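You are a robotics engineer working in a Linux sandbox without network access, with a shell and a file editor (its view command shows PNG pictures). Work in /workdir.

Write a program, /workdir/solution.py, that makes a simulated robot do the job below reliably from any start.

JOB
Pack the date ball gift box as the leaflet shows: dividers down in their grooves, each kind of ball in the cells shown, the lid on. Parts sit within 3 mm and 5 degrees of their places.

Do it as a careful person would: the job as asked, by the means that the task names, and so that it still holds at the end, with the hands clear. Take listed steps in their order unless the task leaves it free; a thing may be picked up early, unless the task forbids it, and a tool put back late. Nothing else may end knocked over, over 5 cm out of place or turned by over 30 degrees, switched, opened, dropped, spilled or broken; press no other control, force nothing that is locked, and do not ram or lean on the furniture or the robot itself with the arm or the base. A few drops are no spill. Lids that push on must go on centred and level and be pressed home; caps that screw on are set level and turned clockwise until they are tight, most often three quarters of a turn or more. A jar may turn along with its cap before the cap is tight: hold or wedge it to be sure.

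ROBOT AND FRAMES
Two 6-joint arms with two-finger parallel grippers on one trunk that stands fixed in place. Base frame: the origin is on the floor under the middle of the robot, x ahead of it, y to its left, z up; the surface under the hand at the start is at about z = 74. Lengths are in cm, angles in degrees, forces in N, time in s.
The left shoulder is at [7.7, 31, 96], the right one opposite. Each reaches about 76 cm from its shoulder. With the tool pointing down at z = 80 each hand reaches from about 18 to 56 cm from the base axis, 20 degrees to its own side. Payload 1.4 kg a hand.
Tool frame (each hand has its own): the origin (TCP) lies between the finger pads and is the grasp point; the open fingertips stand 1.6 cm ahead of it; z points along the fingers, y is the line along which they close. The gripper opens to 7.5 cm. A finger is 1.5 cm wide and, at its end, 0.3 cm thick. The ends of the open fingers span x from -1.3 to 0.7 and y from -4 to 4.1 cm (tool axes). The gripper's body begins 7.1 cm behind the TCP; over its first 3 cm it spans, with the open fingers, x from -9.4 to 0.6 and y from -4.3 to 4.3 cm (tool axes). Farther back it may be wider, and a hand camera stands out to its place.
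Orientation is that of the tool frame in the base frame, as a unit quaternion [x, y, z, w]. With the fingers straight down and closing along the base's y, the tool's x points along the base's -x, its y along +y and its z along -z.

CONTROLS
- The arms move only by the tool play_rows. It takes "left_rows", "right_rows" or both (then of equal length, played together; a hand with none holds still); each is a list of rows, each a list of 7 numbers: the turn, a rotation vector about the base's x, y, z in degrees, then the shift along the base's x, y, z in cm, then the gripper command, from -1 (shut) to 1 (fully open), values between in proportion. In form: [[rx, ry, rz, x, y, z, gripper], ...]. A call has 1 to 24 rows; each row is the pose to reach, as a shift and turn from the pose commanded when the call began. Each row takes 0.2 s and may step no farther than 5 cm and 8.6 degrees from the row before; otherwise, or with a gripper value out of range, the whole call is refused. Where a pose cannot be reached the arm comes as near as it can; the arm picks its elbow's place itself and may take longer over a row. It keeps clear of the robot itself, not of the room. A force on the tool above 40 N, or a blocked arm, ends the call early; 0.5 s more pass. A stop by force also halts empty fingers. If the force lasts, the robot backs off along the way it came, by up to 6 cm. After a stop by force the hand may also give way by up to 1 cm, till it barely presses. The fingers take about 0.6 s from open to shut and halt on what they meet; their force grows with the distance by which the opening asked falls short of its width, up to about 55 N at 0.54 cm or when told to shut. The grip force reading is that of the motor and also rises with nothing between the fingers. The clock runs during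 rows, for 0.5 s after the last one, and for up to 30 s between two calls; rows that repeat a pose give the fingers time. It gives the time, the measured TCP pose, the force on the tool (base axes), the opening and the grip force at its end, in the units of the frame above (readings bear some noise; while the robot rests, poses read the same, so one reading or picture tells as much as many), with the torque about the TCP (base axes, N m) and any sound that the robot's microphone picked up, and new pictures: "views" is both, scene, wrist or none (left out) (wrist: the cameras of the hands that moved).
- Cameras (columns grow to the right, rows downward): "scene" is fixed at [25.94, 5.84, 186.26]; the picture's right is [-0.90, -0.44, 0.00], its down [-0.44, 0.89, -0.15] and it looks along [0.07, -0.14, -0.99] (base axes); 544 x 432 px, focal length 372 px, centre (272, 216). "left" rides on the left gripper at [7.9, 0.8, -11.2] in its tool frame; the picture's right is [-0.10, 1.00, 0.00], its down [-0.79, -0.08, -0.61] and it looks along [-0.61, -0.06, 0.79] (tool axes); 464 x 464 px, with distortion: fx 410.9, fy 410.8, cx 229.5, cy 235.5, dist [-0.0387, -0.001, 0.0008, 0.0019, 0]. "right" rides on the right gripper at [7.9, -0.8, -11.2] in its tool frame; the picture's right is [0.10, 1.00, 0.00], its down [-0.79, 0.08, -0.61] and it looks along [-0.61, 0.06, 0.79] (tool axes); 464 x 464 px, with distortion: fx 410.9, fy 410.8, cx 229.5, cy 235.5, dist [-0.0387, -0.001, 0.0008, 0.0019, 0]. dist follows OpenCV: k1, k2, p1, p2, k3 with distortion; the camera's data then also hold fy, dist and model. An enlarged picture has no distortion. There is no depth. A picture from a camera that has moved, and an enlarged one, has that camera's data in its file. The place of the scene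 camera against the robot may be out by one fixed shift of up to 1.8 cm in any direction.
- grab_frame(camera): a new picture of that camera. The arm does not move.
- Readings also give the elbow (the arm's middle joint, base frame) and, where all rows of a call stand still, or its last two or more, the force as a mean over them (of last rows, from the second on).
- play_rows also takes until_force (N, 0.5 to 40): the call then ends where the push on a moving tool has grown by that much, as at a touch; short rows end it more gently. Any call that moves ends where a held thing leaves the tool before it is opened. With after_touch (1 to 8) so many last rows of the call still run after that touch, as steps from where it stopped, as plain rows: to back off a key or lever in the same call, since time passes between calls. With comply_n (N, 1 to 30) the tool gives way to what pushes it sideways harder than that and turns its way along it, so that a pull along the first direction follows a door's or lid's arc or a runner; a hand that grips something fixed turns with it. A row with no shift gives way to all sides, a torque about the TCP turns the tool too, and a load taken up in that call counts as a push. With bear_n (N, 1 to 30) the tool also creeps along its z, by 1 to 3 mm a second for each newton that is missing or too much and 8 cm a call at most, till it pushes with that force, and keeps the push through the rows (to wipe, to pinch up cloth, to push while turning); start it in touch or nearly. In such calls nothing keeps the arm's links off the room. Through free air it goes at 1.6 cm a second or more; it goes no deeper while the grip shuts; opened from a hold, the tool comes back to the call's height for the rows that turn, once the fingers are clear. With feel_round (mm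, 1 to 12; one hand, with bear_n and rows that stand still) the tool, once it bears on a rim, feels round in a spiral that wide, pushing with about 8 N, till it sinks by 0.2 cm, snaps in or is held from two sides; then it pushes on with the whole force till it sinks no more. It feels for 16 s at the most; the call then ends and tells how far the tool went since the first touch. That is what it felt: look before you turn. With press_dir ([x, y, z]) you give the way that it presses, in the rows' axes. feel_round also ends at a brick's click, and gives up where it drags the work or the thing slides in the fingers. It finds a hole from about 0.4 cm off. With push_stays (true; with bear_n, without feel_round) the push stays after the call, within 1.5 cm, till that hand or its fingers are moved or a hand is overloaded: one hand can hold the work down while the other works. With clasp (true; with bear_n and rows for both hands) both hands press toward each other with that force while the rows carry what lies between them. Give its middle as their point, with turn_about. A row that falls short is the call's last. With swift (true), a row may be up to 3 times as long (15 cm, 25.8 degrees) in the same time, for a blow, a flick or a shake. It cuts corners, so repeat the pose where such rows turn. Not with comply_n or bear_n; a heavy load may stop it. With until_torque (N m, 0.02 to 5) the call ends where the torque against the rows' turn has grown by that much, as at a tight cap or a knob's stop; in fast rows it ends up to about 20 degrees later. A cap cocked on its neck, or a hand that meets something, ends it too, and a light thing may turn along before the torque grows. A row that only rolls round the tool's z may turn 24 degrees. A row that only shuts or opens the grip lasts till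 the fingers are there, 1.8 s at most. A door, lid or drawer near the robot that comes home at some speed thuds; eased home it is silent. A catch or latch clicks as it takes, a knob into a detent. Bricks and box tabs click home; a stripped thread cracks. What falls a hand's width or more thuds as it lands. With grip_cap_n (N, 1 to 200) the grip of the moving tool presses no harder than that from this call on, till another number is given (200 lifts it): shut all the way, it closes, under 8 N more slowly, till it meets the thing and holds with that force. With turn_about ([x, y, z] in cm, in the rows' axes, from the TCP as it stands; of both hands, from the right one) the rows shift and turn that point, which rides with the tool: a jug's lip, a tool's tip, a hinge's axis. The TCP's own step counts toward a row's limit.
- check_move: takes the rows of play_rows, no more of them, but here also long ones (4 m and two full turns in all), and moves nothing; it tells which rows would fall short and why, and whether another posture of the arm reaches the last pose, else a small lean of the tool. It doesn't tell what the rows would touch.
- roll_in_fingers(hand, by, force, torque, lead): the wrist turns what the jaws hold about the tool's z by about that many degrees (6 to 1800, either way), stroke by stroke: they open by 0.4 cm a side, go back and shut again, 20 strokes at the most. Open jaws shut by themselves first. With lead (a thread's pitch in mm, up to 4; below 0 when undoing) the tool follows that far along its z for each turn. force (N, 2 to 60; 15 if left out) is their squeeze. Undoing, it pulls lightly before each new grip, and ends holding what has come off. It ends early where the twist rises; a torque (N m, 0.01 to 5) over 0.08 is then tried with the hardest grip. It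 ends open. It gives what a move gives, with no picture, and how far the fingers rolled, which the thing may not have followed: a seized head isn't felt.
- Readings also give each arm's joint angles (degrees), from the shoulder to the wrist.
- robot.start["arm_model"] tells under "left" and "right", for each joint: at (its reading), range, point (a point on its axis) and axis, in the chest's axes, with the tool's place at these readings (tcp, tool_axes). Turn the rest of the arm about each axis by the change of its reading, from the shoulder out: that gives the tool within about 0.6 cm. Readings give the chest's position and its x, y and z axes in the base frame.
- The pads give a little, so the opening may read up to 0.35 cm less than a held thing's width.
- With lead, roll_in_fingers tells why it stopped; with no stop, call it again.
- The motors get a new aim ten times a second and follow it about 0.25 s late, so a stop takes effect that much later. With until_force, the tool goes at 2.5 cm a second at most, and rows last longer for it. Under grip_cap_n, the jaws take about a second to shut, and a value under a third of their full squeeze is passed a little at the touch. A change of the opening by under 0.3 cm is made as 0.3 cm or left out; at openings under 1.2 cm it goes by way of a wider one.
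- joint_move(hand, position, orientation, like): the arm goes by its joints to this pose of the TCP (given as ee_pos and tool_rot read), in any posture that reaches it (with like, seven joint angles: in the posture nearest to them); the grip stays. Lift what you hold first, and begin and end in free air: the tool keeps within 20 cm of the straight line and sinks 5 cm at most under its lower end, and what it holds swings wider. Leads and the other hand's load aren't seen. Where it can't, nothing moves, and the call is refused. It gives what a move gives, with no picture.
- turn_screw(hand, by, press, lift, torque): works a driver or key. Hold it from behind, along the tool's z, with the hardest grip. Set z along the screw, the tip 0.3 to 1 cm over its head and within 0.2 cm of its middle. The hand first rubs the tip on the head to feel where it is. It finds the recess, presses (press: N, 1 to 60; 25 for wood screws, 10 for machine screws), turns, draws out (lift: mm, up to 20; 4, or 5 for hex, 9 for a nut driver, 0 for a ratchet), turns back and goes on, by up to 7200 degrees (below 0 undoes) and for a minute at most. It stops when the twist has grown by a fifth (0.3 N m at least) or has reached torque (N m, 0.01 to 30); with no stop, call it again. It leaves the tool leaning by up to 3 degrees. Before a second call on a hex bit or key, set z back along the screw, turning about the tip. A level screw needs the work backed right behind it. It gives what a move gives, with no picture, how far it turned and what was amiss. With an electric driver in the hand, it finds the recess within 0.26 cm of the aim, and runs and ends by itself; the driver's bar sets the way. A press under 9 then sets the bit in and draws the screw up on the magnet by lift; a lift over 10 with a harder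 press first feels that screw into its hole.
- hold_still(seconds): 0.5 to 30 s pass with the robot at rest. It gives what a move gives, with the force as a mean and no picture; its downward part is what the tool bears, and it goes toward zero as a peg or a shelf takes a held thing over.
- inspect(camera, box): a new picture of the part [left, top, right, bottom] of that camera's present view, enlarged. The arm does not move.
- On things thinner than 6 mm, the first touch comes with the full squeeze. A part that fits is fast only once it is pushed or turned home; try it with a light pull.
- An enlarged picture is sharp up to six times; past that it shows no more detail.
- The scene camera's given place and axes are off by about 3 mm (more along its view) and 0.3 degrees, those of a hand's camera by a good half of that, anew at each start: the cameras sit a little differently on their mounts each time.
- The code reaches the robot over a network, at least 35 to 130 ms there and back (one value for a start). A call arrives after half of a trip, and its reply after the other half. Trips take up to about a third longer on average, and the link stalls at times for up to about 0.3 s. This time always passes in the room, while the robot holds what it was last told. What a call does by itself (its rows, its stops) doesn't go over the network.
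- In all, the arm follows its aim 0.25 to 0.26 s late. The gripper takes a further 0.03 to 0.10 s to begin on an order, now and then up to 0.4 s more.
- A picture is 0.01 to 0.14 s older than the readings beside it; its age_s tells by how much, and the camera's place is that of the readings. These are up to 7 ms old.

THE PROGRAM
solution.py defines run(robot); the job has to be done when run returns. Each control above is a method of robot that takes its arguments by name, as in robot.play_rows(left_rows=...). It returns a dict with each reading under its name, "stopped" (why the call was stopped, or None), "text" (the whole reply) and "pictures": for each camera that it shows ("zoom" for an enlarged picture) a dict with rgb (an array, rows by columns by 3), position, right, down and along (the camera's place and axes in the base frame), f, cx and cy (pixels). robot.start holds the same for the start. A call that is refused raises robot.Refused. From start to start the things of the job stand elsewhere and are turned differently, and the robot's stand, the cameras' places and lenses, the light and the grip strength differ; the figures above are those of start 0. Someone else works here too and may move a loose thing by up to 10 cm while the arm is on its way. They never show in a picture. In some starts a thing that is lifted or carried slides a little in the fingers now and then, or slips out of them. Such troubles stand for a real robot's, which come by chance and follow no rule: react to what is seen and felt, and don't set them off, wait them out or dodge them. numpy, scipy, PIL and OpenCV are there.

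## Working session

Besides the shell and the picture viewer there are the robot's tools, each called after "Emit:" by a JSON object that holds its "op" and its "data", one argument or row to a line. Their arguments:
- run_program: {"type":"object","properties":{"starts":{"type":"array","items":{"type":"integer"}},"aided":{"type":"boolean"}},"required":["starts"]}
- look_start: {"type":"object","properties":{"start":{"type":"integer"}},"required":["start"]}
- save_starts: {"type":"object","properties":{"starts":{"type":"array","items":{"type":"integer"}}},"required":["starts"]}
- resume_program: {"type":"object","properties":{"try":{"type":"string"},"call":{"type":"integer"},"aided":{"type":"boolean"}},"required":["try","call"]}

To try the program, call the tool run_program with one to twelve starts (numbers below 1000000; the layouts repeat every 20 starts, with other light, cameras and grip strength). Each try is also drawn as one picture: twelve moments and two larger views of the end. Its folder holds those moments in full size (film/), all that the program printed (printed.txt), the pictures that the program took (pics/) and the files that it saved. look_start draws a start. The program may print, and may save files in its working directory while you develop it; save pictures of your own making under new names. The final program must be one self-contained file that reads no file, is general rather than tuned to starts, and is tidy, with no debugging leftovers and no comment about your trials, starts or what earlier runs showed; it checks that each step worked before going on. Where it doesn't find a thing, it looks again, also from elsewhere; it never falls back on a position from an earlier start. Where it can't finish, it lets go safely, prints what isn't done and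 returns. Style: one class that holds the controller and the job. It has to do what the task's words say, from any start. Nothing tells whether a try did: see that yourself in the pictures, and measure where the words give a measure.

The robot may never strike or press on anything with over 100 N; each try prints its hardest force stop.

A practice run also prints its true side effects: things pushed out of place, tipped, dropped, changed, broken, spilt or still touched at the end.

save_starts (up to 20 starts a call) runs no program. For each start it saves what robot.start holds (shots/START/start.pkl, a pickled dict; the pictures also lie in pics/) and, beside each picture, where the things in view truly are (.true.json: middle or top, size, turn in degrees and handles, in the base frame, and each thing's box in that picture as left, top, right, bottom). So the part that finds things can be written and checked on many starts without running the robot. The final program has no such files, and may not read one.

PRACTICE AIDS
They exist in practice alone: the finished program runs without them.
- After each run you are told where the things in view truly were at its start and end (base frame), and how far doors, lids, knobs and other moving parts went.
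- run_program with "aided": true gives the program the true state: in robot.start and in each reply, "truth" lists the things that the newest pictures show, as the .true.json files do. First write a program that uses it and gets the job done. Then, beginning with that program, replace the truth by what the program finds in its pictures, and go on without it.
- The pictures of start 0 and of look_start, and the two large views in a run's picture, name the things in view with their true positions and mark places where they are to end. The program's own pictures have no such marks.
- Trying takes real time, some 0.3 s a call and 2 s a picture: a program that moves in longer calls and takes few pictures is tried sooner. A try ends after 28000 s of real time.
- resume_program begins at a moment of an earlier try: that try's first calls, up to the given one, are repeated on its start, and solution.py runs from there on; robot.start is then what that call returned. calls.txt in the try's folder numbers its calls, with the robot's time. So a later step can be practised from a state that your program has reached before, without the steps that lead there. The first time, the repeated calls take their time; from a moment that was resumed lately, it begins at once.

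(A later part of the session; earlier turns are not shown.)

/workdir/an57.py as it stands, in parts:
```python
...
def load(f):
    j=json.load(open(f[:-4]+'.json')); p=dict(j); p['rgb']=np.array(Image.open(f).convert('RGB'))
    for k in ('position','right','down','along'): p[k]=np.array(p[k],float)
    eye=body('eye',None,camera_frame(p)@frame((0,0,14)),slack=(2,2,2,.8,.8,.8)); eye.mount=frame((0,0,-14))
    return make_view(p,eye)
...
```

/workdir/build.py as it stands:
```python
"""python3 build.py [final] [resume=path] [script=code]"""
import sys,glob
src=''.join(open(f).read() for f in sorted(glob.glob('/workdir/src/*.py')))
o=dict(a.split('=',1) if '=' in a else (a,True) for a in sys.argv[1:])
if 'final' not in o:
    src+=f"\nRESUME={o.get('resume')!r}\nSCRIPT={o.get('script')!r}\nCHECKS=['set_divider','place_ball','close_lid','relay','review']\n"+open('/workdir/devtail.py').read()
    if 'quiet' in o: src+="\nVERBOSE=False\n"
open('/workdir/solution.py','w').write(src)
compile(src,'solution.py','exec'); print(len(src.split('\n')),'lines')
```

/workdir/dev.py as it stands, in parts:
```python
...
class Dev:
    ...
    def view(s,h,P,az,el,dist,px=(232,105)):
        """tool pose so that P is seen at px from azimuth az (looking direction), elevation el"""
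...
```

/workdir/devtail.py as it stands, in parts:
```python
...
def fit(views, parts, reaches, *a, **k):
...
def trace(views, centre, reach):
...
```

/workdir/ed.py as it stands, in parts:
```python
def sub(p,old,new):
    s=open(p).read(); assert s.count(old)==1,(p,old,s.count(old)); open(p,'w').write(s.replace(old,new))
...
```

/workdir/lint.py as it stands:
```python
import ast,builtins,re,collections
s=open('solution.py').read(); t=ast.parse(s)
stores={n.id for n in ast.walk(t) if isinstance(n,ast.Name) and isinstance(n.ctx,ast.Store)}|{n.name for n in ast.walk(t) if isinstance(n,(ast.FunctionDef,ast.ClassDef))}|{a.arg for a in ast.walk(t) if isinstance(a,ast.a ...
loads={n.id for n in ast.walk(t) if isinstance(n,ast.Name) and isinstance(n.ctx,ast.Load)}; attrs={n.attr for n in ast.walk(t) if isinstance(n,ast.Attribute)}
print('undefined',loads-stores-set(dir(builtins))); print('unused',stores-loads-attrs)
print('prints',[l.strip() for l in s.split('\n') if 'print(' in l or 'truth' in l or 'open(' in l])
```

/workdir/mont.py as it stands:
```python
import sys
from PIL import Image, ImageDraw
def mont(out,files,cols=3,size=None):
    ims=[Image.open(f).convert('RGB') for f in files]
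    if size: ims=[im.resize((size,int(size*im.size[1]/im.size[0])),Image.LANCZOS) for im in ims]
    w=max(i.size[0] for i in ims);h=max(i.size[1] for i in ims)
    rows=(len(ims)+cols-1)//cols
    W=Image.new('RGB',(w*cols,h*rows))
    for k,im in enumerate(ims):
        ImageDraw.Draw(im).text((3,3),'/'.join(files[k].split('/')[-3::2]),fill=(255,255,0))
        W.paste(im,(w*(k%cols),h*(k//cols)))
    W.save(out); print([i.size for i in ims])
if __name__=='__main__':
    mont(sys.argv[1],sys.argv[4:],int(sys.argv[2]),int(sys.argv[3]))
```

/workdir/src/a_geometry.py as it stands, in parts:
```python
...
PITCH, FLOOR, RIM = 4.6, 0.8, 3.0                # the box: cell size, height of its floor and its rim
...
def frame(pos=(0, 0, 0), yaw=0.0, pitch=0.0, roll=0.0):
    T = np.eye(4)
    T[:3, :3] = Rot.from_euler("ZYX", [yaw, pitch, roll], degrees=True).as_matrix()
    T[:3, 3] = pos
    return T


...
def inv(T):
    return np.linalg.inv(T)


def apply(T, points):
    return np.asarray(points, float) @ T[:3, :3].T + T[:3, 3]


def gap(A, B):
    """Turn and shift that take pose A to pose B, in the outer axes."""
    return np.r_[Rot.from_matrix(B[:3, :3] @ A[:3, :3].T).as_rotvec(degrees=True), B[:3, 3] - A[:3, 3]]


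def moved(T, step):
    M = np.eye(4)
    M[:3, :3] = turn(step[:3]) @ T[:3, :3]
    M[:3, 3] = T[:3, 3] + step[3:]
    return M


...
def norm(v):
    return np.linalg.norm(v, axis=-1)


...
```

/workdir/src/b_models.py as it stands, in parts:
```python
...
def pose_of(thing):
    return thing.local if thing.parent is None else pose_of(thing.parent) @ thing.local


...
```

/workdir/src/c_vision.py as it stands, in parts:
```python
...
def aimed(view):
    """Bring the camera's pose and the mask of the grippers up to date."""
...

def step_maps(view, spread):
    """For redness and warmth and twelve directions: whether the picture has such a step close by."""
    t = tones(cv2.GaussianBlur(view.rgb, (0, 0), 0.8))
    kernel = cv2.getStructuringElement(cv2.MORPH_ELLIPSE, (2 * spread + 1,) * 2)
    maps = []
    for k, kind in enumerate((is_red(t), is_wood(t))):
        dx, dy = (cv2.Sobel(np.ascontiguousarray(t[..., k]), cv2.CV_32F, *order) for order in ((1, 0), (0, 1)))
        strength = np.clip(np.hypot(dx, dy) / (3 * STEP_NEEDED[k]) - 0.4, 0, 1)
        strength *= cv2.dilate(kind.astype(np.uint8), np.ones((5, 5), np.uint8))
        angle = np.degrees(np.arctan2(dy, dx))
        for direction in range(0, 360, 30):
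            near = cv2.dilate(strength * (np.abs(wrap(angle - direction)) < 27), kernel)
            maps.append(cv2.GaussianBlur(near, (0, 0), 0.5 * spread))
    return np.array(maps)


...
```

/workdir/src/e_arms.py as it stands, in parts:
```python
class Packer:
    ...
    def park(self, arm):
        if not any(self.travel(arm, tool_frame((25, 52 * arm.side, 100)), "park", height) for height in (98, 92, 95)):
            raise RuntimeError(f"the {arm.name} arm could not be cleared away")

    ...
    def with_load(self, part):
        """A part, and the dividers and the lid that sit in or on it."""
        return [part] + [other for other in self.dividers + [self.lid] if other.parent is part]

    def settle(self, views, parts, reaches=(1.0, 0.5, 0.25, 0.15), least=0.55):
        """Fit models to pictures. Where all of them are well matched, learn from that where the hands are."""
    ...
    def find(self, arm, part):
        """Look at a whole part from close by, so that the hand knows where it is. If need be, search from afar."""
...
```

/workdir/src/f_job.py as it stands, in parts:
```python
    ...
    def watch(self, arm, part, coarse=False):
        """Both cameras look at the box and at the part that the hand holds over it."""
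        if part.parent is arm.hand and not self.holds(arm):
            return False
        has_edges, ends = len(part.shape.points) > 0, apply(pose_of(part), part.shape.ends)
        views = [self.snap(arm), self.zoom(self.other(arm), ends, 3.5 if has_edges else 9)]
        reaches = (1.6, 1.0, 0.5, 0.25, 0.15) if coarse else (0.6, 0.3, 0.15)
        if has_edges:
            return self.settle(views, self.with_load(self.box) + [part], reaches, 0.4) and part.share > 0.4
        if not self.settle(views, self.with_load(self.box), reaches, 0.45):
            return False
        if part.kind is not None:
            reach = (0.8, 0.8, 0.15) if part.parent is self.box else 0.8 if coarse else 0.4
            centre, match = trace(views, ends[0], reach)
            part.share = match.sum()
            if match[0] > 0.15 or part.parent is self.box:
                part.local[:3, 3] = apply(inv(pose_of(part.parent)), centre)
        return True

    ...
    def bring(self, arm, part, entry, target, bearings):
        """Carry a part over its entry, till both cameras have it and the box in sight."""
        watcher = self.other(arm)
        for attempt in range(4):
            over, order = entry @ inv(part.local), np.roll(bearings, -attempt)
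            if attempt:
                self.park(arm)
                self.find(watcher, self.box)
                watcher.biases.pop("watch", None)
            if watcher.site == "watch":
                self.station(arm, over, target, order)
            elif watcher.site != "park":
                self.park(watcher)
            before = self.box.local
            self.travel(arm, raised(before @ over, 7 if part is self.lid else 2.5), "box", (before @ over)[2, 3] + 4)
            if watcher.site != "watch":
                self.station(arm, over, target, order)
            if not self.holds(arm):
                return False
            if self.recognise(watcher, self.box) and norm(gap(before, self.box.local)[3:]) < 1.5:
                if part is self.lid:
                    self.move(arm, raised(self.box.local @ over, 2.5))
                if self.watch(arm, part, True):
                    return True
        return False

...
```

```bash
cd /workdir; nproc; df -h . | tail -1; for r in $(ls runs | cut -c1-3 | sort -u | tail -12); do echo $r $(ls -d runs/${r}_* | wc -l) $(ls runs/${r}_*/fit*.pkl 2>/dev/null | wc -l); done; cat src/cc_balls.py; cat an64.py
```

```text
2
/dev/vda        252G   58G   24G  72% /
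051 12 0
052 1 373
053 1 0
054 1 34
055 12 0
056 12 5096
057 1 31
058 1 38
059 1 55
060 1 53
061 12 0
063 1 501

# ---------------------------------------------------------------- balls and the leaflet's key

def edge_field(view, faint):
    """The doubled direction of the change of colour at each pixel: of length near 1 where it is more than faint."""
    colour = cv2.GaussianBlur(np.log(view.rgb + 20), (0, 0), 0.9)
    dx, dy = (cv2.Sobel(colour, cv2.CV_32F, *order, scale=1 / 8) for order in ((1, 0), (0, 1)))
    xx, xy, yy = (dx * dx).sum(2), (dx * dy).sum(2), (dy * dy).sum(2)
    return np.dstack([xx - yy, 2 * xy]) / (xx + yy + faint * np.sqrt(xx + yy) + 1e-6)[..., None]


def rings(view, centres, radii, count):
    """Pixels along spokes round these centres, which spokes are in sight, and their directions."""
    sight = unit(centres - view.pose[:3, 3])
    u, angles = unit(np.cross(sight, view.pose[:3, 0])), np.linspace(0, 2 * np.pi, count, endpoint=False)[:, None]
    spokes = np.cos(angles) * u[..., None, :] + np.sin(angles) * np.cross(sight, u)[..., None, :]
    pixels = project(view, centres[..., None, None, :] + np.array(radii)[:, None] * spokes[..., None, :])[0]
    return pixels, (inside(view, pixels, 2) & (sample(view.blind, pixels) == 0)).all(-1), spokes


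def roundness(field, pixels):
    """How well the picture's edges run round the rings, from -1 to 1 for each of their pixels."""
    tangent = unit(np.roll(pixels, 1, -3) - np.roll(pixels, -1, -3))
    (x, y), (cos, sin) = np.moveaxis(tangent, -1, 0), np.moveaxis(sample(field, pixels), -1, 0)
    return (y * y - x * x) * cos - 2 * x * y * sin


def outline(view, centre):
    """Fit a circle to the ball near this centre. Its size in the picture tells how far off it is."""
    eye, offsets, field = view.pose[:3, 3], np.linspace(-0.5, 0.5, 51), edge_field(view, 0.05)
    grid = np.array(list(product(np.linspace(-1, 1, 11), np.linspace(-1, 1, 11), np.linspace(-0.4, 0.4, 5))))
    for reach in (0.3, 0.1, 0.04):
        pixels, clear, spokes = rings(view, centre, BALL_RADIUS + offsets, 72)
        if clear.mean() < 0.35:
            return None
        match, axes = np.maximum(roundness(field, pixels)[clear], 0) ** 2, spokes[[0, 18]]
        at = np.interp(reach * (grid[:, :2] @ axes @ spokes[clear].T + grid[:, 2:]), offsets, np.arange(51))
        scores = np.interp(at + 51 * np.arange(len(match)), np.arange(match.size), match.ravel()).sum(1)
        best = reach * grid[scores.argmax()]
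        centre = eye + (centre + best[:2] @ axes - eye) * BALL_RADIUS / (BALL_RADIUS + best[2])
    pixels, clear, _ = rings(view, centre, BALL_RADIUS + np.linspace(-0.1, 0.1, 5), 72)
    if (roundness(edge_field(view, 0.004), pixels)[clear].max(1) > 0.72).sum() < 0.7 * max(clear.sum(), 32):
        return None
    return centre


def trace(views, centre, reach):
    """The place, within reach of this centre, where a ball suits the edges of all views best; and how well in each."""
    grid = np.array(list(product(np.linspace(-1, 1, 11), repeat=3)))
    fields = [cv2.GaussianBlur(edge_field(view, 0.05), (0, 0), 0.03 * view.f[0] / norm(centre - view.pose[:3, 3]))
              for view in views]
    for share in (1, 0.3):
        centres = centre + share * grid * reach
        match = [roundness(field, rings(view, centres, [BALL_RADIUS], 60)[0]) for view, field in zip(views, fields)]
        match = (np.maximum(match, 0) ** 2).mean((2, 3))
        best = match.sum(0).argmax()
        centre = centres[best]
    return centre, match[:, best]


def fingertip_shift(views):
    """How far the fingertips are, in these views of one hand, from where its camera's given place has them."""
    sides = zip(TIP_OUTLINE, TIP_OUTLINE[1:], (14, 6, 14))
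    edge = np.vstack([np.linspace(a, b, n, endpoint=False) for a, b, n in sides])
    hand, field = views[-1].eye, np.mean([edge_field(view, 0.03) for view in views], 0)
    tips, shift = np.array([(edge + (0, hand.width / 2, 0)) * (1, side, 1) for side in (-1, 1)]), np.zeros(3)
    for reach in (0.9, 0.3, 0.1):
        shifts = shift + reach * np.array(list(product(np.linspace(-1, 1, 13), repeat=3)))
        pixels = project(views[-1], apply(hand.local, tips + shifts[:, None, None]))[0]
        match = roundness(cv2.GaussianBlur(field, (0, 0), 2.5 * reach), pixels[..., None, :])[..., 1:-1, 0]
        shift = shifts[((np.maximum(match, 0) ** 2).mean((1, 2)) - 0.1 * norm(shifts) ** 2).argmax()]
    return shift


def kind_of(view, centre):
    """Which kind a ball is. The light's cast shows on the grey around it, and shifts redness half as far as warmth."""
    colour = sample(view.rgb, rings(view, centre, BALL_RADIUS * np.linspace(0.1, 1.6, 16), 72)[0])
    redness, warmth, _ = tones(colour[:, :7].mean((0, 1)))
    hue, grey = redness - warmth / 2, np.percentile(tones(colour[:, -4:])[..., 1], 25)
    return KINDS.index("pistachio" if hue < -0.075 else "coconut" if warmth - grey / 2 < 0.14 else
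                       "sesame" if hue < -0.005 else "plain date")


def pinpoint(guess, spread, sightings):
    """A ball's centre from a guess and from (camera, centre) pairs. These tell the direction better than the range."""
    weight = np.diag(1 / np.array(spread) ** 2)
    moment = weight @ guess
    for eye, centre in sightings:
        along = np.outer(*[unit(centre - eye)] * 2)
        more = (np.eye(3) - along) / (0.005 * norm(centre - eye)) ** 2 + along / (0.025 * norm(centre - eye)) ** 2
        weight, moment = weight + more, moment + more @ centre
    return np.linalg.solve(weight, moment)


def spot_balls(view, near=None, span=0.0):
    """The centres of the balls that lie about in a view, all or those within a span of a point."""
    middle = at_height(view, view.centre * [1, 0.5], BALL_Z)[0] if near is None else near
    size = view.f[0] / norm(middle - view.pose[:3, 3])
    grid = np.arange(0, len(view.rgb), max(2.0, 0.2 * size))
    centres = at_height(view, np.array(list(product(grid, grid))), middle[2])
    centres = centres[norm(centres - view.pose[:3, 3]) < 70]
    if near is not None:
        centres = centres[norm(centres - near) < span]
    pixels, clear, _ = rings(view, centres, [BALL_RADIUS], 24)
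    match = roundness(cv2.GaussianBlur(edge_field(view, 0.01), (0, 0), 0.08 * size), pixels)[..., 0]
    score = (match * clear).sum(1) / np.maximum(clear.sum(1), 16)
    balls = []
    while len(score) and score.max() > (0.4 if near is None else 0.25):
        balls.append(outline(view, centres[score.argmax()]))
        score[norm(centres - centres[score.argmax()]) < 2.8] = 0
    return [centre for centre in balls if centre is not None]


def spot_rims(view):
    """Points along the long straight edges in a view, such as the tray's rim, and a little beyond their ends."""
    found = cv2.createLineSegmentDetector().detect(view.rgb.mean(2).astype(np.uint8))[0].reshape(-1, 2, 2)
    start, end = (at_height(view, found[:, k], TABLE_Z + 1.2) for k in (0, 1))
    long, beyond = (norm(end - start) > 3.5) & (sample(view.blind, found.mean(1)) == 0), 2 * unit(end - start)
    return np.linspace((start - beyond)[long], (end + beyond)[long], 60).reshape(-1, 3)


def read_key(view):
    """The kind of ball that the leaflet's picture from above shows in each cell, or None."""
    ink = (tones(cv2.GaussianBlur(view.rgb, (0, 0), 1))[..., 1] > 0.24).astype(np.uint8)
    ink = cv2.morphologyEx(ink, cv2.MORPH_CLOSE, np.ones((3, 3), np.uint8))
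    plan = np.float32([(5.8, 15), (-5.8, 15), (5.8, -15), (-5.8, -15)])
    disc = np.array([p for p in product(np.linspace(-1, 1, 7), repeat=2) if norm(np.array(p)) <= 1])
    least, key = 0.055, None
    for contour in cv2.findContours(ink, cv2.RETR_LIST, cv2.CHAIN_APPROX_SIMPLE)[0]:
        corners = cv2.approxPolyDP(cv2.convexHull(contour), 0.03 * cv2.arcLength(contour, True), True)[:, 0]
        if len(corners) != 4 or cv2.contourArea(contour) < 1200 or not inside(view, corners, 3).all():
            continue
        sight = rays(view, corners)
        sides = np.argsort(-bearing(sight.T)).reshape(2, 2)
        order = [k for side in sides for k in side[np.argsort(-sight[side, 2])]]
        warp = cv2.getPerspectiveTransform(plan, np.float32(corners[order]))
        cells, paper = (tones(np.median(sample(view.rgb, cv2.perspectiveTransform(np.float32(points), warp)), 1))
                        for points in (CELLS[:, None, :2] + disc, [plan * (1.5, 0.8)]))
        for gain in np.linspace(0.8, 1.25, 10):
            unlike = norm((gain * (cells - paper)[:, None] - PRINTED_TONES) * (1.6, 1, 0.2))
            if unlike.min(1).max() < least:
                least, key = unlike.min(1).max(), unlike.argmin(1).tolist()
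    return key
import sys,glob,re,pickle,numpy as np
np.set_printoptions(precision=2,suppress=True,linewidth=170)
for r in sys.argv[1:]:
  for d in sorted(glob.glob(f'/workdir/runs/{int(r):03d}_start*')):
    L=open(d+'/dev.txt').read().split('\n'); big=[]; n=0; fails=0; wr=[]
    last_single=False
    for i,l in enumerate(L):
        if l.startswith('watch failed'): fails+=1
        if not l.startswith(' fit'): continue
        vs=re.findall(r'([lr])=([0-9.]+)\[([^\]]*)\]',l)
        if len(vs)==2 and last_single:
            g=np.array(vs[0][2].split(),float); n+=1
            if np.hypot(*g[3:5])>0.9: big.append(f'{l.split()[0][3:]}{vs[0][0]}:{np.hypot(*g[3:5]):.1f}/{vs[0][1]}')
        last_single=len(vs)==1
    print(d[-12:],n,'fails',fails,*big)
```

```bash
cd /workdir; du -sh runs runs/056_start* runs/061_start719 2>/dev/null | head -5; cat > an67.py <<'E'
from rp import *
import re
rows=[]
for d in sorted(glob.glob('runs/056_start*')+glob.glob('runs/063_start*')):
    last=False
    for l in open(d+'/dev.txt'):
        if not l.startswith(' fit'): continue
        vs=re.findall(r'([lr])=([0-9.]+)\[([^\]]*)\]',l)
        if len(vs)==2:
            f=d+'/'+l.split()[0]+'.pkl'
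            views,parts,reaches,a,k=pickle.load(open(f,'rb'))
            held=[b for b in views[0].clutter if b.parent is views[0].eye]
            kind=held[0].name if held else 'none'
            if len(views[1].rgb)!=464 or views[1].dist is None: pass
            rows.append((f,reaches[0],kind,float(vs[0][1]),float(vs[1][1]),np.array(vs[0][2].split(),float),np.array(vs[1][2].split(),float),last))
        last=len(vs)==1
pickle.dump(rows,open('two.pkl','wb'))
for coarse in (1.6,0.6):
  for kind in sorted({r[2] for r in rows}):
    R=[r for r in rows if r[1]==coarse and r[2]==kind]
    if R: print(coarse,kind,len(R),'holder',np.percentile([r[3] for r in R],[0,1,5,25,50]),'watcher',np.percentile([r[4] for r in R],[0,1,5,25,50]),'move',np.percentile([norm(r[5][3:]) for r in R],[50,90,99,100]),np.percentile([norm(r[6][3:]) for r in R],[50,90,99,100]))
E
python3 an67.py
```

```text
56G	runs
1.6 ball 156 holder [0.63 0.65 0.7  0.76 0.82] watcher [0.72 0.73 0.75 0.82 0.85] move [0.37 0.84 1.3  1.72] [0.08 0.16 0.27 0.39]
1.6 lid 13 holder [0.62 0.62 0.64 0.67 0.7 ] watcher [0.61 0.62 0.66 0.73 0.78] move [0.46 0.65 0.67 0.67] [0.09 0.12 0.13 0.13]
1.6 long divider 13 holder [0.67 0.68 0.7  0.75 0.77] watcher [0.77 0.77 0.77 0.87 0.9 ] move [0.32 0.49 0.71 0.74] [0.07 0.12 0.21 0.22]
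1.6 none 312 holder [0.47 0.56 0.67 0.76 0.82] watcher [0.64 0.69 0.76 0.82 0.86] move [0.12 0.46 1.05 1.63] [0.03 0.09 0.22 0.3 ]
1.6 short divider 65 holder [0.7  0.72 0.8  0.87 0.89] watcher [0.76 0.77 0.81 0.83 0.87] move [0.23 0.33 0.7  0.94] [0.05 0.08 0.15 0.17]
0.6 ball 263 holder [0.61 0.62 0.67 0.75 0.79] watcher [0.68 0.71 0.74 0.8  0.85] move [0.06 0.14 0.22 0.26] [0.02 0.05 0.08 0.1 ]
0.6 lid 89 holder [0.36 0.37 0.43 0.54 0.59] watcher [0.62 0.62 0.63 0.69 0.74] move [0.06 0.15 0.24 0.26] [0.05 0.16 0.29 0.39]
0.6 long divider 53 holder [0.71 0.72 0.74 0.77 0.8 ] watcher [0.82 0.83 0.84 0.88 0.89] move [0.07 0.17 0.2  0.21] [0.03 0.1  0.16 0.17]
0.6 none 195 holder [0.52 0.54 0.65 0.75 0.79] watcher [0.45 0.49 0.69 0.81 0.86] move [0.05 0.13 0.25 0.31] [0.05 0.18 0.25 1.17]
0.6 short divider 250 holder [0.57 0.6  0.7  0.88 0.9 ] watcher [0.71 0.75 0.79 0.84 0.87] move [0.08 0.14 0.2  0.21] [0.03 0.08 0.19 0.21]
```

```bash
cd /workdir; for r in runs/0[0-4]*_start*; do rm -f $r/fit*.pkl $r/fit*.jpg; done; df -h . | tail -1; cat > an68.py <<'E'
# alias study: share of true and aliased fits in the holder's view, and the watcher's trace of the held ball
from rp import *
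rows=[r for r in pickle.load(open('two.pkl','rb')) if r[1]==1.6 and (r[2]=='ball' or r[2]=='none' and r[7])]
rows=rows[int(sys.argv[1])::2]; out=[]
for r in rows:
    views,parts,reaches,a,k=pickle.load(open(r[0],'rb'))
    for v in views: v.rgb=v.rgb.astype(np.float32)
    fit(views,parts,reaches); v=views[0]; hand=v.eye; box=parts[0]
    held=[b for b in v.clutter if b.parent is hand]
    bodies=parts+[hand]; ref=[b.local for b in bodies]; res=[]
    for s in (0,-1,1):
        for b,l in zip(bodies,ref): b.local=l
        hand.local=frame(s*PITCH*box.local[:3,1])@hand.local
        fit([v],parts,(1.0,0.5,0.25,0.15),rigid=True); m=[0,0]
        for w in views: aimed(w)
        if held: m=trace(views,pose_of(held[0])[:3,3],0.8)[1]
        res.append((v.share,v.found,m[0],m[1]))
    out.append((r[0],r[2],apply(inv(ref[0]),ref[-1][:3,3]),np.array(res)))
pickle.dump(out,open(f'alias{sys.argv[1]}.pkl','wb'))
E
time (python3 an68.py 0 & python3 an68.py 1; wait); python3 - <<'E'
import pickle,numpy as np
np.set_printoptions(precision=2,suppress=True,linewidth=170)
o=pickle.load(open('/workdir/alias0.pkl','rb'))+pickle.load(open('/workdir/alias1.pkl','rb'))
for kind in ('ball','none'):
    A=np.array([r[3] for r in o if r[1]==kind]); print(kind,len(A))
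    q=[0,1,5,25,50,75,95,100]
    print(' true share',np.percentile(A[:,0,0],q)); print(' alias share',np.percentile(A[:,1:,0].max(1),q)); print(' diff',np.percentile(A[:,0,0]-A[:,1:,0].max(1),q))
    print(' found ratio',np.percentile(A[:,0,1]/A[:,1:,1].max(1),q))
    if kind=='ball': print(' true m1',np.percentile(A[:,0,3],q),'alias m1',np.percentile(A[:,1:,3].max(1),q),'diff',np.percentile(A[:,0,3]-A[:,1:,3].max(1),q))
E
```

```text
/dev/vda        252G   35G   47G  43% /
ball 156
 true share [0.62 0.65 0.7  0.76 0.82 0.86 0.91 0.94]
 alias share [0.28 0.32 0.38 0.52 0.61 0.7  0.8  0.87]
 diff [-0.    0.02  0.04  0.11  0.19  0.3   0.5   0.6 ]
 found ratio [0.97 1.02 1.06 1.15 1.27 1.52 1.89 2.65]
 true m1 [0.11 0.14 0.15 0.19 0.23 0.28 0.37 0.42] alias m1 [0.01 0.01 0.02 0.05 0.07 0.08 0.11 0.22] diff [-0.06  0.02  0.07  0.12  0.16  0.22  0.33  0.36]
none 78
 true share [0.55 0.56 0.65 0.73 0.8  0.85 0.9  0.92]
 alias share [0.3  0.36 0.41 0.51 0.61 0.7  0.77 0.86]
 diff [-0.   -0.    0.01  0.1   0.17  0.25  0.39  0.45]
 found ratio [0.97 0.98 1.02 1.15 1.25 1.39 1.72 2.25]
real	1m34.345s
user	2m56.732s
sys	0m7.084s
```

```bash
cd /workdir; cat > an69.py <<'E'
from rp import *
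rows=[r for r in pickle.load(open('two.pkl','rb')) if r[1]==1.6 and (r[2]=='ball' or r[2]=='none' and r[7])]
rows=rows[int(sys.argv[1])::4]; out=[]; rng=np.random.default_rng(int(sys.argv[1]))
def multi(view,parts,shifts,reaches,lam):
    hand,box=view.eye,parts[0]; start,rest,options=hand.local,box.local,[]
    for shift in shifts:
        hand.local=frame(shift*rest[:3,1])@start
        fit([view],parts,reaches,rigid=True)
        pose=rest@inv(box.local)@hand.local; box.local=rest
        options.append((view.share-lam*norm(gap(start,pose)[3:]),pose))
    hand.local=max(options,key=lambda o:o[0])[1]
S={'old':None,'m1.5':((0,-1.5,1.5),(1.6,1.0,0.5,0.25),0.03),'m2':((0,-2,2),(1.6,1.0,0.5,0.25),0.03),'m5':((0,-1.2,1.2,-2.4,2.4),(1.2,0.7,0.3),0.03)}
for r in rows:
    views,parts,reaches,a,k=pickle.load(open(r[0],'rb'))
    for v in views: v.rgb=v.rgb.astype(np.float32)
    fit(views,parts,reaches); v=views[0]; hand=v.eye; box=parts[0]
    bodies=parts+[hand,views[1].eye]; ref=[b.local for b in bodies]; rel=inv(box.local)@hand.local
    for e in (0.8,1.8,2.3,2.8):
        step=np.r_[rng.normal(0,0.7,3),box.local[:3,:3]@[rng.normal(0,0.5),e*rng.choice([-1,1]),rng.normal(0,0.2)]]
        for name,s in S.items():
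            for b,l in zip(bodies,ref): b.local=l
            hand.local=moved(hand.local,step)
            if s: multi(v,parts,*s)
            fit(views,parts,reaches)
            err=norm((inv(box.local)@hand.local)[:3,3]-rel[:3,3])
            out.append((name,e,err,min(w.share for w in views)))
pickle.dump(out,open(f'multi{sys.argv[1]}.pkl','wb'))
E
time (OMP_NUM_THREADS=1 python3 an69.py 0 & OMP_NUM_THREADS=1 python3 an69.py 1; wait); cat > an70.py <<'E'
import pickle,numpy as np
o=pickle.load(open('/workdir/multi0.pkl','rb'))+pickle.load(open('/workdir/multi1.pkl','rb'))
for name in dict.fromkeys(r[0] for r in o):
    print(name.ljust(6),end=' ')
    for e in sorted({r[1] for r in o}):
        A=np.array([r[2:] for r in o if r[:2]==(name,e)]); ok=A[:,1]>=0.45
        print(f'| {e}: good {((A[:,0]<0.25)&ok).sum()} near {((A[:,0]>=0.25)&(A[:,0]<1)&ok).sum()} off {((A[:,0]>=1)&(A[:,0]<4)&ok).sum()} alias {((A[:,0]>=4)&ok).sum()} rej {(~ok).sum()}',end=' ')
    print()
E
python3 an70.py
```

```text
old    | 0.8: good 118 near 0 off 0 alias 0 rej 0 | 1.8: good 105 near 2 off 5 alias 2 rej 4 | 2.3: good 50 near 3 off 25 alias 13 rej 27 | 2.8: good 12 near 0 off 18 alias 56 rej 32 
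m1.5   | 0.8: good 118 near 0 off 0 alias 0 rej 0 | 1.8: good 118 near 0 off 0 alias 0 rej 0 | 2.3: good 117 near 0 off 0 alias 1 rej 0 | 2.8: good 110 near 0 off 1 alias 7 rej 0 
m2     | 0.8: good 118 near 0 off 0 alias 0 rej 0 | 1.8: good 117 near 0 off 0 alias 1 rej 0 | 2.3: good 117 near 0 off 0 alias 1 rej 0 | 2.8: good 109 near 0 off 0 alias 9 rej 0 
m5     | 0.8: good 117 near 0 off 0 alias 0 rej 1 | 1.8: good 117 near 0 off 0 alias 0 rej 1 | 2.3: good 117 near 0 off 0 alias 1 rej 0 | 2.8: good 111 near 0 off 0 alias 7 rej 0 
real	5m21.868s
user	10m33.015s
sys	0m0.511s
```

```bash
cd /workdir; cat ed.py; python3 - <<'E'
from ed import *
sub(C,'''def step_maps(view, spread):''','''def register(view, parts):
    """Tell where the hand of this view is over the box. Its cells look alike, so the fit begins at several places."""
    hand, box, options = view.eye, parts[0], []
    expected, resting = hand.local, box.local
    for shift in (0, -PITCH / 3, PITCH / 3):
        hand.local = frame(shift * resting[:3, 1]) @ expected
        fit([view], parts, (1.6, 1.0, 0.5, 0.25), rigid=True)
        pose, box.local = resting @ inv(box.local) @ hand.local, resting
        options.append((view.share - 0.03 * norm(gap(expected, pose)[3:]), pose))
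    hand.local = max(options, key=lambda option: option[0])[1]


def step_maps(view, spread):''')
sub(F,'''        if not self.settle(views, self.with_load(self.box), reaches, 0.45):
            return False
        if part.kind''','''        if coarse:
            register(views[0], self.with_load(self.box))
        if not self.settle(views, self.with_load(self.box), reaches, 0.45):
            return False
        if part.kind''')
sub(F,'''                watcher.biases.pop("watch", None)
''','''                watcher.biases.pop("watch", None)
            if attempt > 1 and part is not self.lid:
                self.park(watcher)
                arm.biases.pop("box", None)
                self.find(arm, self.box)
''')
E
sed -i 's/^_fit=rp.fit.*/_fit=rp.fit; ims=[]; LOG=[]/' an66.py; for o in "[(1.5,1.0)]" "[(0,-1.5),(0.6,1.0)]"; do python3 an66.py "$o" > "/tmp/p_$o.txt" & done; wait; cat /tmp/p_*.txt
```

```text
def sub(p,old,new):
    s=open(p).read(); assert s.count(old)==1,(p,old,s.count(old)); open(p,'w').write(s.replace(old,new))
def cut(p,a,b,new):
    s=open(p).read(); i=s.index(a); j=s.index(b,i) if b else len(s); open(p,'w').write(s[:i]+new+s[j:])
A,B,C,CC,D,E_,F,G=['/workdir/src/'+n for n in ('a_geometry.py','b_models.py','c_vision.py','cc_balls.py','d_setup.py','e_arms.py','f_job.py','g_balls.py')]
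T='/workdir/devtail.py'
offset (0, -1.5)
   watch 701 True l=0.89[-0.02  0.01  0.03] r=0.80[-0.01 -0.02 -0.12] hand in box [-1.69 -9.68  7.37]
   watch 714 True l=0.82[ 0.02 -0.    0.01] r=0.82[-0.03  0.01 -0.04] hand in box [-1.81 -9.43  7.16]
   watch 726 True l=0.78[0.01 0.02 0.02] r=0.82[-0.07 -0.02 -0.04] hand in box [-1.78 -9.63  7.17]
   watch 739 True l=0.86[ 0.01 -0.   -0.01] r=0.81[-0.03  0.01 -0.01] hand in box [-1.98 -9.58  7.26]
   watch 742 True l=0.82[-0.02 -0.03  0.04] r=0.80[-0.    0.02 -0.01] hand in box [-2.3  -9.06  5.67]
   watch 747 True l=0.81[0.01 0.   0.01] r=0.74[-0.06  0.06 -0.03] hand in box [-2.66 -8.82  7.26]
   watch 751 True l=0.77[-0.02 -0.02  0.07] r=0.76[ 0.02  0.02 -0.01] hand in box [-2.26 -8.4   5.61]
   watch 755 True l=0.77[ 0.02  0.01 -0.  ] r=0.75[-0.01 -0.01  0.01] hand in box [-2.23 -8.4   5.61]
offset (0.6, 1.0)
   watch 701 True l=0.91[-0.01  0.02  0.04] r=0.79[ 0.01 -0.03 -0.09] hand in box [-1.69 -9.69  7.37]
   watch 714 True l=0.89[ 0.02 -0.01 -0.  ] r=0.81[-0.05  0.02 -0.03] hand in box [-1.81 -9.42  7.16]
   watch 726 True l=0.79[ 0.01  0.01 -0.  ] r=0.81[-0.05 -0.01 -0.04] hand in box [-1.78 -9.62  7.18]
   watch 739 True l=0.83[-0.    0.01  0.  ] r=0.81[ 0.   -0.   -0.02] hand in box [-1.98 -9.58  7.26]
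   watch 742 True l=0.78[-0.02 -0.01  0.05] r=0.82[ 0.01  0.02 -0.  ] hand in box [-2.3  -9.05  5.69]
   watch 747 True l=0.82[ 0.01 -0.02 -0.  ] r=0.75[-0.05  0.08 -0.04] hand in box [-2.67 -8.83  7.25]
   watch 751 True l=0.82[ 0.01 -0.05  0.08] r=0.75[ 0.01  0.02 -0.01] hand in box [-2.26 -8.4   5.62]
   watch 755 True l=0.80[ 0.02  0.01 -0.  ] r=0.74[-0.01 -0.    0.02] hand in box [-2.23 -8.4   5.61]
offset (1.5, 1.0)
   watch 701 True l=0.89[-0.    0.03  0.05] r=0.79[ 0.   -0.02 -0.08] hand in box [-1.69 -9.69  7.37]
   watch 714 True l=0.88[ 0.02  0.   -0.01] r=0.81[-0.08 -0.01 -0.08] hand in box [-1.81 -9.43  7.16]
   watch 726 True l=0.88[ 0.02  0.02 -0.  ] r=0.79[-0.07 -0.05 -0.1 ] hand in box [-1.78 -9.63  7.18]
   watch 739 True l=0.89[-0.01  0.03  0.  ] r=0.82[ 0.01 -0.09 -0.15] hand in box [-1.98 -9.58  7.26]
   watch 742 True l=0.87[-0.02 -0.02  0.04] r=0.80[0.01 0.03 0.03] hand in box [-2.29 -9.06  5.68]
   watch 747 True l=0.86[ 0.01 -0.01 -0.02] r=0.74[-0.05  0.07 -0.04] hand in box [-2.66 -8.82  7.25]
   watch 751 True l=0.81[ 0.01 -0.06  0.08] r=0.74[ 0.01  0.02 -0.01] hand in box [-2.26 -8.4   5.62]
   watch 755 True l=0.79[0.02 0.01 0.  ] r=0.74[-0.01 -0.02  0.02] hand in box [-2.23 -8.4   5.62]
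```

```bash
cd /workdir; python3 - <<'E'
import glob,re,os
tot=0
for d in sorted(glob.glob('runs/*_start*')):
    f=d+'/dev.txt'
    if not os.path.exists(f): continue
    stage=''; ev=[]
    for l in open(f):
        if l.startswith('== ') and 'checkpoint' not in l: stage=l[3:].strip()
        if l.startswith('DROP'): ev.append('FORCED')
        if l.startswith(' !!') and 'left the tool' in l: ev.append(stage)
    if ev: print(d[5:],ev)
E
grep -l "left the tool" runs/*/printed.txt; ls -d runs/*_start* | wc -l; cat runs/061_start713/printed.txt; grep -c . runs/061_start713/calls.txt
```

```text
028_start6 ['']
030_start6 ['', '', '', '', '', '', '', '', '', '', '', '', '', '', '', '', '', '', '', '', '', '', '', '', '']
031_start22 ['close_lid']
032_start22 ['close_lid']
034_start22 ['rescue', 'place_ball 21 10']
036_start22 ['']
038_start47 ['place_ball 7 1', 'place_ball 7 1']
038_start50 ['place_ball 35 11']
041_start49 ['place_ball 14 8']
041_start64 ['place_ball 35 11']
044_start45 ['FORCED', 'FORCED', 'FORCED', 'FORCED', 'FORCED', 'FORCED']
046_start45 ['FORCED']
047_start45 ['FORCED']
049_start45 ['FORCED']
056_start604 ['close_lid']
056_start616 ['place_ball 28 8', 'close_lid', 'close_lid']
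056_start618 ['close_lid']
057_start608 ['FORCED']
058_start608 ['FORCED']
059_start608 ['FORCED']
060_start608 ['FORCED', 'close_lid']
runs/061_start713/printed.txt
runs/061_start719/printed.txt
167
A move of the right arm was cut short: stopped in row 4 (right hand): the held thing left the tool; the commanded pose is now the measured one
643
```

```bash
cd /workdir; diff <(cat src_bak_061/*.py) <(cat src/*.py); cat runs/061_start719/printed.txt; ls -v runs/061_start713/pics | grep -v json | sed 's/.png//' | awk -F_ '$1>=600' | tr '\n' ' '
```

```text
578a579,590
> def register(view, parts):
>     """Tell where the hand of this view is over the box. Its cells look alike, so the fit begins at several places."""
>     hand, box, options = view.eye, parts[0], []
>     expected, resting = hand.local, box.local
>     for shift in (0, -PITCH / 3, PITCH / 3):
>         hand.local = frame(shift * resting[:3, 1]) @ expected
>         fit([view], parts, (1.6, 1.0, 0.5, 0.25), rigid=True)
>         pose, box.local = resting @ inv(box.local) @ hand.local, resting
>         options.append((view.share - 0.03 * norm(gap(expected, pose)[3:]), pose))
>     hand.local = max(options, key=lambda option: option[0])[1]
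> 
> 
1083a1096,1097
>         if coarse:
>             register(views[0], self.with_load(self.box))
1111a1126,1129
>             if attempt > 1 and part is not self.lid:
>                 self.park(watcher)
>                 arm.biases.pop("box", None)
>                 self.find(arm, self.box)
A move of the right arm was cut short: stopped in row 7 (right hand): the held thing left the tool; the commanded pose is now the measured one
Stopped: not all balls could be found and taken. Not done: the near row of balls, checking the balls, the lid.
600_left 601_zoom 605_left 606_zoom 609_left 611_left 613_left 620_right 621_left 622_zoom 624_left 625_zoom 629_left 630_zoom 633_left 634_left 639_right 640_right 643_right 645_right 648_right 654_right 656_right 658_right 661_right 664_right 668_left 670_right 671_zoom 676_right 677_zoom 681_right 682_zoom 686_right 687_zoom 689_right 690_zoom 694_left 695_right 
```

```bash
cd /workdir; d=runs/061_start713/pics; python3 mont.py v/m.png 4 300 $d/640_right.png $d/643_right.png $d/645_right.png $d/648_right.png $d/654_right.png $d/656_right.png $d/664_right.png $d/670_right.png; python3 build.py final; python3 lint.py
```

```text
[(300, 300), (300, 300), (300, 300), (300, 300), (300, 300), (300, 300), (300, 300), (300, 300)]
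1639 lines
undefined set()
unused {'_', '__init__'}
prints ['print(f"A move of the {arm.name} arm was cut short: {reply[\'stopped\']}")', 'print(f"Stopped: {trouble}. Not done: {\', \'.join(name for name, _ in steps)}.")']
```

View /workdir/v/m.png

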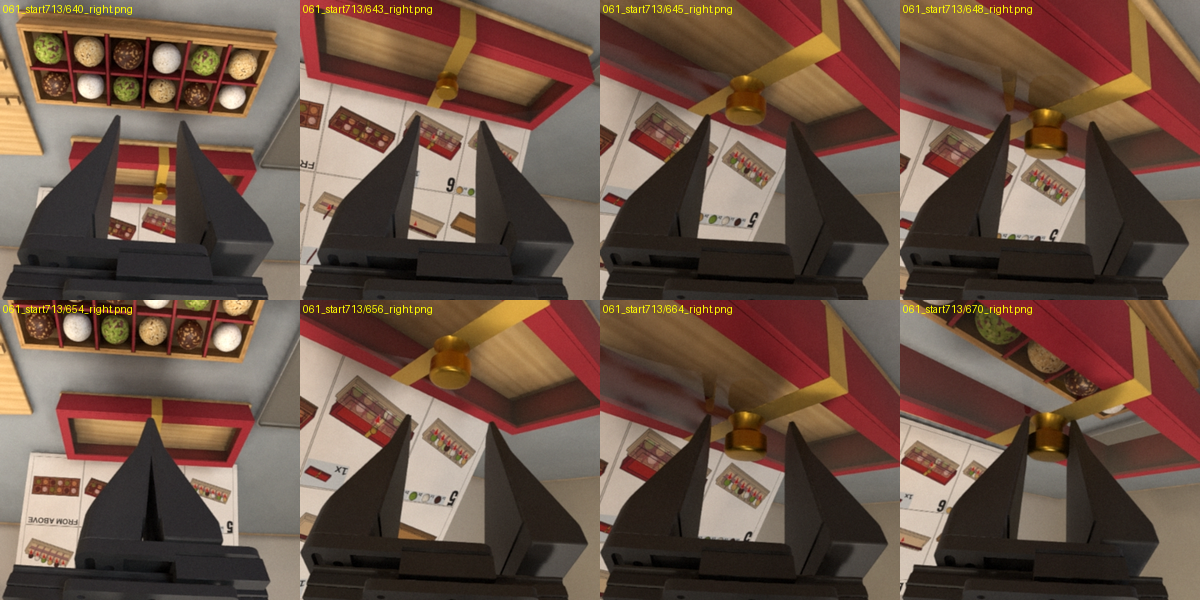

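```bash
cd /workdir; cp solution.py final_064.py; cp -r src src_bak_064; cat an62.py | head -40; sed -n 1,30p an56.py
```

```text
import re,sys
s=open('an56.py').read()
R={
700:"41.6 -14.4 -84|41.5 -14.4 96;42.5 -23.6 6;42.0 -19.0 6;41.5 -14.4 6;41.1 -9.9 6;40.6 -5.3 6|0 39.0 -12.3;1 39.5 -16.9;2 40.0 -21.6;3 40.4 -26.1;0 44.4 -21.1;1 44.9 -25.8;2 38.1 -3.1;3 44.1 -16.6;0 42.7 -2.7",
701:"31.7 -4.2 -92|31.7 -4.2 88;31.4 -13.4 0;31.6 -8.7 0;31.7 -4.1 0;31.8 0.5 0;32.0 5.1 0|0 33.8 -11.1;1 29.4 -6.4;2 29.2 -10.8;3 33.9 -6.6;0 34.5 7.3;1 34.2 2.7;2 34.1 -1.8;3 29.6 2.9;0 29.5 -1.7",
702:"37.4 0.1 -93|37.4 0.1 87;36.8 -9.1 0;37.1 -4.5 0;37.4 0.1 0;37.6 4.7 0;37.9 9.3 0|0 39.3 -7.0;1 39.0 -11.6;2 34.8 -6.7;3 34.4 -11.2;0 35.1 2.7;1 35.0 -2.1;2 35.7 11.8;3 35.6 7.1;0 40.4 11.5",
703:"42.2 -9.0 -93|42.2 -9.0 88;41.8 -18.2 0;41.9 -13.6 0;42.1 -9.1 0;42.3 -4.5 0;42.6 0.2 0|0 44.9 2.4;1 39.7 -11.2;2 39.6 -15.8;3 40.3 -2.1;0 39.9 -6.8;1 44.2 -20.6;2 40.4 2.5;3 39.3 -20.5;0 44.1 -16.2",
704:"40.8 -10.2 -87|40.8 -10.2 93;41.2 -19.3 0;41.0 -14.7 0;40.8 -10.2 0;40.6 -5.5 0;40.4 -1.0 0|0 38.5 -8.1;1 43.5 -21.6;2 42.9 -7.9;3 38.9 -21.8;0 42.4 1.4;1 38.6 -12.5;2 39.0 -17.3;3 38.2 -3.5;0 43.3 -16.9",
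705:"39.1 -5.5 -89|39.0 -5.5 91;39.1 -14.7 0;39.1 -10.1 0;39.0 -5.5 0;39.0 -0.8 0;39.0 3.7 0|0 41.3 -12.3;1 36.7 -7.9;2 41.3 -3.1;3 36.9 -17.1;0 36.8 -3.2;1 41.3 1.4;2 36.7 -12.4;3 36.6 1.5;0 41.2 6.0",
707:"37.0 0.6 -85|37.0 0.6 95;37.7 -8.6 0;37.4 -4.0 0;37.0 0.6 0;36.7 5.2 0;36.3 9.7 0|0 34.5 2.8;1 34.9 -1.8;2 39.2 3.0;3 35.6 -11.0;0 39.8 -6.1;1 38.7 7.7;2 35.3 -6.4;3 34.2 7.3;0 38.5 12.2",
709:"33.4 -10.1 -99|33.4 -10.1 81;32.0 -19.1 0;32.7 -14.6 0;33.4 -10.1 0;34.1 -5.5 0;34.8 -0.9 0|0 31.4 -7.3;1 30.7 -11.9;2 30.1 -16.6;3 29.3 -21.0;0 34.5 -17.2;1 33.7 -21.7;2 32.7 1.6;3 32.2 -2.9;0 37.4 0.8",
713:"41.1 -2.0 -90|41.1 -2.0 90;41.1 -11.2 0;41.1 -6.6 0;41.1 -2.0 0;41.1 2.6 0;41.1 7.3 0|0 43.5 -8.9;1 43.5 -13.5;2 38.8 9.5;3 38.8 -13.5;0 38.9 0.4;1 38.8 -4.2;2 43.2 0.4;3 43.4 -4.3;0 43.3 9.7",
716:"44.9 -14.8 -93|44.9 -14.8 87;44.4 -24.0 0;44.7 -19.3 0;44.9 -14.7 0;45.1 -10.2 0;45.3 -5.6 0|0 42.6 -12.4;1 42.4 -17.1;2 43.1 -3.3;3 42.7 -7.7;0 47.0 -21.7;1 46.7 -26.3;2 42.2 -21.6;3 42.1 -26.2;0 47.6 -3.3",
718:"35.6 -14.9 -90|35.6 -14.9 90;35.6 -24.1 0;35.6 -19.5 0;35.5 -14.9 0;35.5 -10.3 0;35.5 -5.7 0|0 37.9 -21.8;1 37.8 -26.4;2 33.2 -21.8;3 33.3 -26.2;0 33.3 -12.6;1 33.1 -17.1;2 33.2 -3.4;3 33.2 -7.9;0 37.8 -3.3",
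719:"30.9 5.9 -82|30.9 5.9 98;32.2 -3.2 0;31.5 1.3 0;30.9 5.9 0;30.3 10.4 0;29.6 15.0 0|0 34.3 -0.7;1 28.1 8.1;2 32.7 8.6;3 29.5 -1.0;0 29.1 11.3;1 34.9 -5.3;3 26.9 12.8;0 32.2 17.3",
}
exec(s[s.index('KEY='):], {'np':__import__('numpy'),'R':R})
import numpy as np
R={
504:"40.4 -10.4 -87|40.4 -10.4 93;40.9 -19.6 3;40.6 -15.0 3;40.4 -10.4 3;40.2 -5.8 3;40.0 -1.2 3|0 37.9 -8.1;1 43.3 -21.9;2 42.4 -7.8;3 38.6 -22.1;0 42.1 1.2;1 38.1 -12.8;2 38.3 -17.2;3 37.8 -3.5;0 42.5 -17.8",
505:"38.8 -5.4 -89|38.8 -5.4 91;38.9 -14.6 1;38.8 -10.0 1;38.7 -5.4 1;38.7 -0.8 1;38.6 3.8 1|0 41.1 -12.3;1 36.5 -7.9;2 40.9 -2.9;3 36.5 -17.0;0 36.4 -3.1;1 40.9 1.6;2 36.5 -12.2;3 36.5 1.3;0 41.0 6.2",
506:"39.7 4.6 -96|39.7 4.6 84;38.9 -4.6 -6;39.3 0.0 -6;39.8 4.6 -6;40.2 9.2 -6;40.6 13.8 -6|0 37.5 7.2;1 40.8 -6.9;2 42.2 6.7;3 38.1 11.7;0 43.2 15.8;1 42.8 11.3;2 38.4 16.4;3 41.8 2.1;0 41.5 -2.4",
507:"37.0 0.5 -85|36.9 0.5 95;37.7 -8.7 5;37.3 -4.1 6;37.0 0.5 5;36.5 5.1 5;36.1 9.7 5|0 34.3 2.6;1 34.8 -1.9;2 33.6 11.8;3 35.7 -11.1;0 39.8 -6.1;1 38.6 7.6;2 35.1 -6.5;3 34.0 7.3;0 38.1 12.4",
508:"31.5 -3.6 -97|31.5 -3.6 83;30.4 -12.8 -7;30.9 -8.2 -7;31.6 -3.7 -7;32.1 0.9 -7;32.7 5.5 -7|0 29.4 -1.0;1 28.9 -5.6;2 28.4 -10.2;3 27.7 -14.8;0 32.9 -10.7;1 32.2 -15.3;2 30.6 8.2;3 30.1 3.5;0 35.2 7.6",
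509:"33.5 -9.9 -99|33.4 -9.9 81;32.0 -19.0 -9;32.8 -14.4 -9;33.4 -9.9 -9;34.2 -5.3 -8;34.9 -0.8 -9|0 31.6 -7.2;1 30.8 -11.6;2 30.0 -16.4;3 29.4 -20.7;0 34.7 -17.1;1 33.9 -21.7;2 33.0 1.7;3 32.2 -2.6;0 37.4 1.2",
510:"31.4 -11.7 -85|31.4 -11.7 95;32.3 -20.8 5;31.8 -16.2 5;31.4 -11.7 6;31.0 -7.0 5;30.5 -2.5 5|0 34.4 -18.3;1 29.4 -14.1;2 28.2 -0.5;3 30.0 -23.4;0 28.8 -9.4;1 33.1 -4.6;2 33.4 -9.2;3 28.5 -5.1;0 32.6 0.0",
511:"34.0 -6.3 -92|33.9 -6.3 88;33.6 -15.5 -2;33.7 -10.8 -2;33.9 -6.2 -2;34.1 -1.7 -2;34.3 2.9 -2|0 35.9 -13.3;1 36.5 0.4;2 36.2 -4.1;3 32.1 0.7;0 36.6 5.2;1 35.8 -17.8;2 31.5 -13.2;3 31.1 -17.6;0 31.7 -3.8",
516:"44.9 -14.8 -92|44.9 -14.8 88;44.5 -24.0 -2;44.7 -19.4 -2;44.8 -14.8 -2;45.0 -10.1 -2;45.3 -5.6 -2|0 42.5 -12.3;1 42.4 -16.8;2 42.9 -3.1;3 42.6 -7.8;0 46.9 -21.8;1 46.6 -26.1;2 42.3 -21.5;3 42.2 -26.0;0 47.5 -3.3",
519:"31.0 6.4 -83|31.0 6.4 97;32.1 -2.8 8;31.5 1.8 7;31.0 6.3 8;30.4 10.9 7;29.8 15.5 8|0 34.3 -0.3;1 29.2 3.9;2 29.6 -0.8;3 30.3 -5.4;0 28.4 8.4;1 34.6 -4.6;2 33.0 8.9;3 27.8 13.0;0 31.9 18.1",
522:"37.3 0.5 -93|37.3 0.6 87;36.9 -8.6 -3;37.0 -4.1 -3;37.3 0.6 -3;37.5 5.1 -3;37.7 9.7 -3|0 39.3 -6.6;1 40.0 7.3;2 34.6 -6.2;3 34.4 -10.7;0 35.0 3.1;1 34.9 -1.5;2 35.4 12.0;3 35.5 7.5;0 40.1 11.9",
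533:"41.3 -2.0 -90|41.3 -2.0 90;41.3 -11.2 1;41.4 -6.6 0;41.3 -2.0 0;41.4 2.6 0;41.4 7.2 0|0 43.5 -8.9;1 43.6 -13.4;2 38.9 9.6;3 38.9 -13.3;0 38.9 0.5;1 39.0 -4.1;2 43.5 0.3;3 43.7 -4.3;0 43.6 9.6",
}
KEY=[0,1,2,3,0,1,2,3,0,1,2,3]
C=np.array([(x,y) for x in (2.3,-2.3) for y in 4.6*np.arange(2.5,-3,-1)])
alld=[]
for s,t in R.items():
    b,d,l=t.split('|'); b=np.array(b.split(),float)
    d=np.array([x.split() for x in d.split(';')],float); l=np.array([x.split() for x in l.split(';')],float)
    v=np.polyfit(np.arange(5),d[1:,:2],1)[0]; yaw=np.arctan2(v[1],v[0])-np.pi/2
    c=(b[:2]+d[0,:2]+d[1:,:2].sum(0))/7
    M=np.array([[np.cos(yaw),-np.sin(yaw)],[np.sin(yaw),np.cos(yaw)]])
    dd=(d[:,:2]-b[:2])@M-np.array([(0,0)]+[(0,4.6*k) for k in range(-2,3)])
    p=(l[:,1:]-c)@M; k=np.linalg.norm(p[:,None]-C,axis=2).argmin(1); e=p-C[k]
    alld+=list(np.linalg.norm(e,axis=1))
    print(s,'div max %.2f'%np.linalg.norm(dd,axis=1).max(),'kinds ok',all(KEY[i]==int(j) for i,j in zip(k,l[:,0])),' '.join('%d:%.2f'%(i,x) for i,x in zip(k,np.linalg.norm(e,axis=1))))
a=np.array(alld); print(len(a),a.mean(),(a>0.3).sum(),(a>0.25).sum(),a.max())
```

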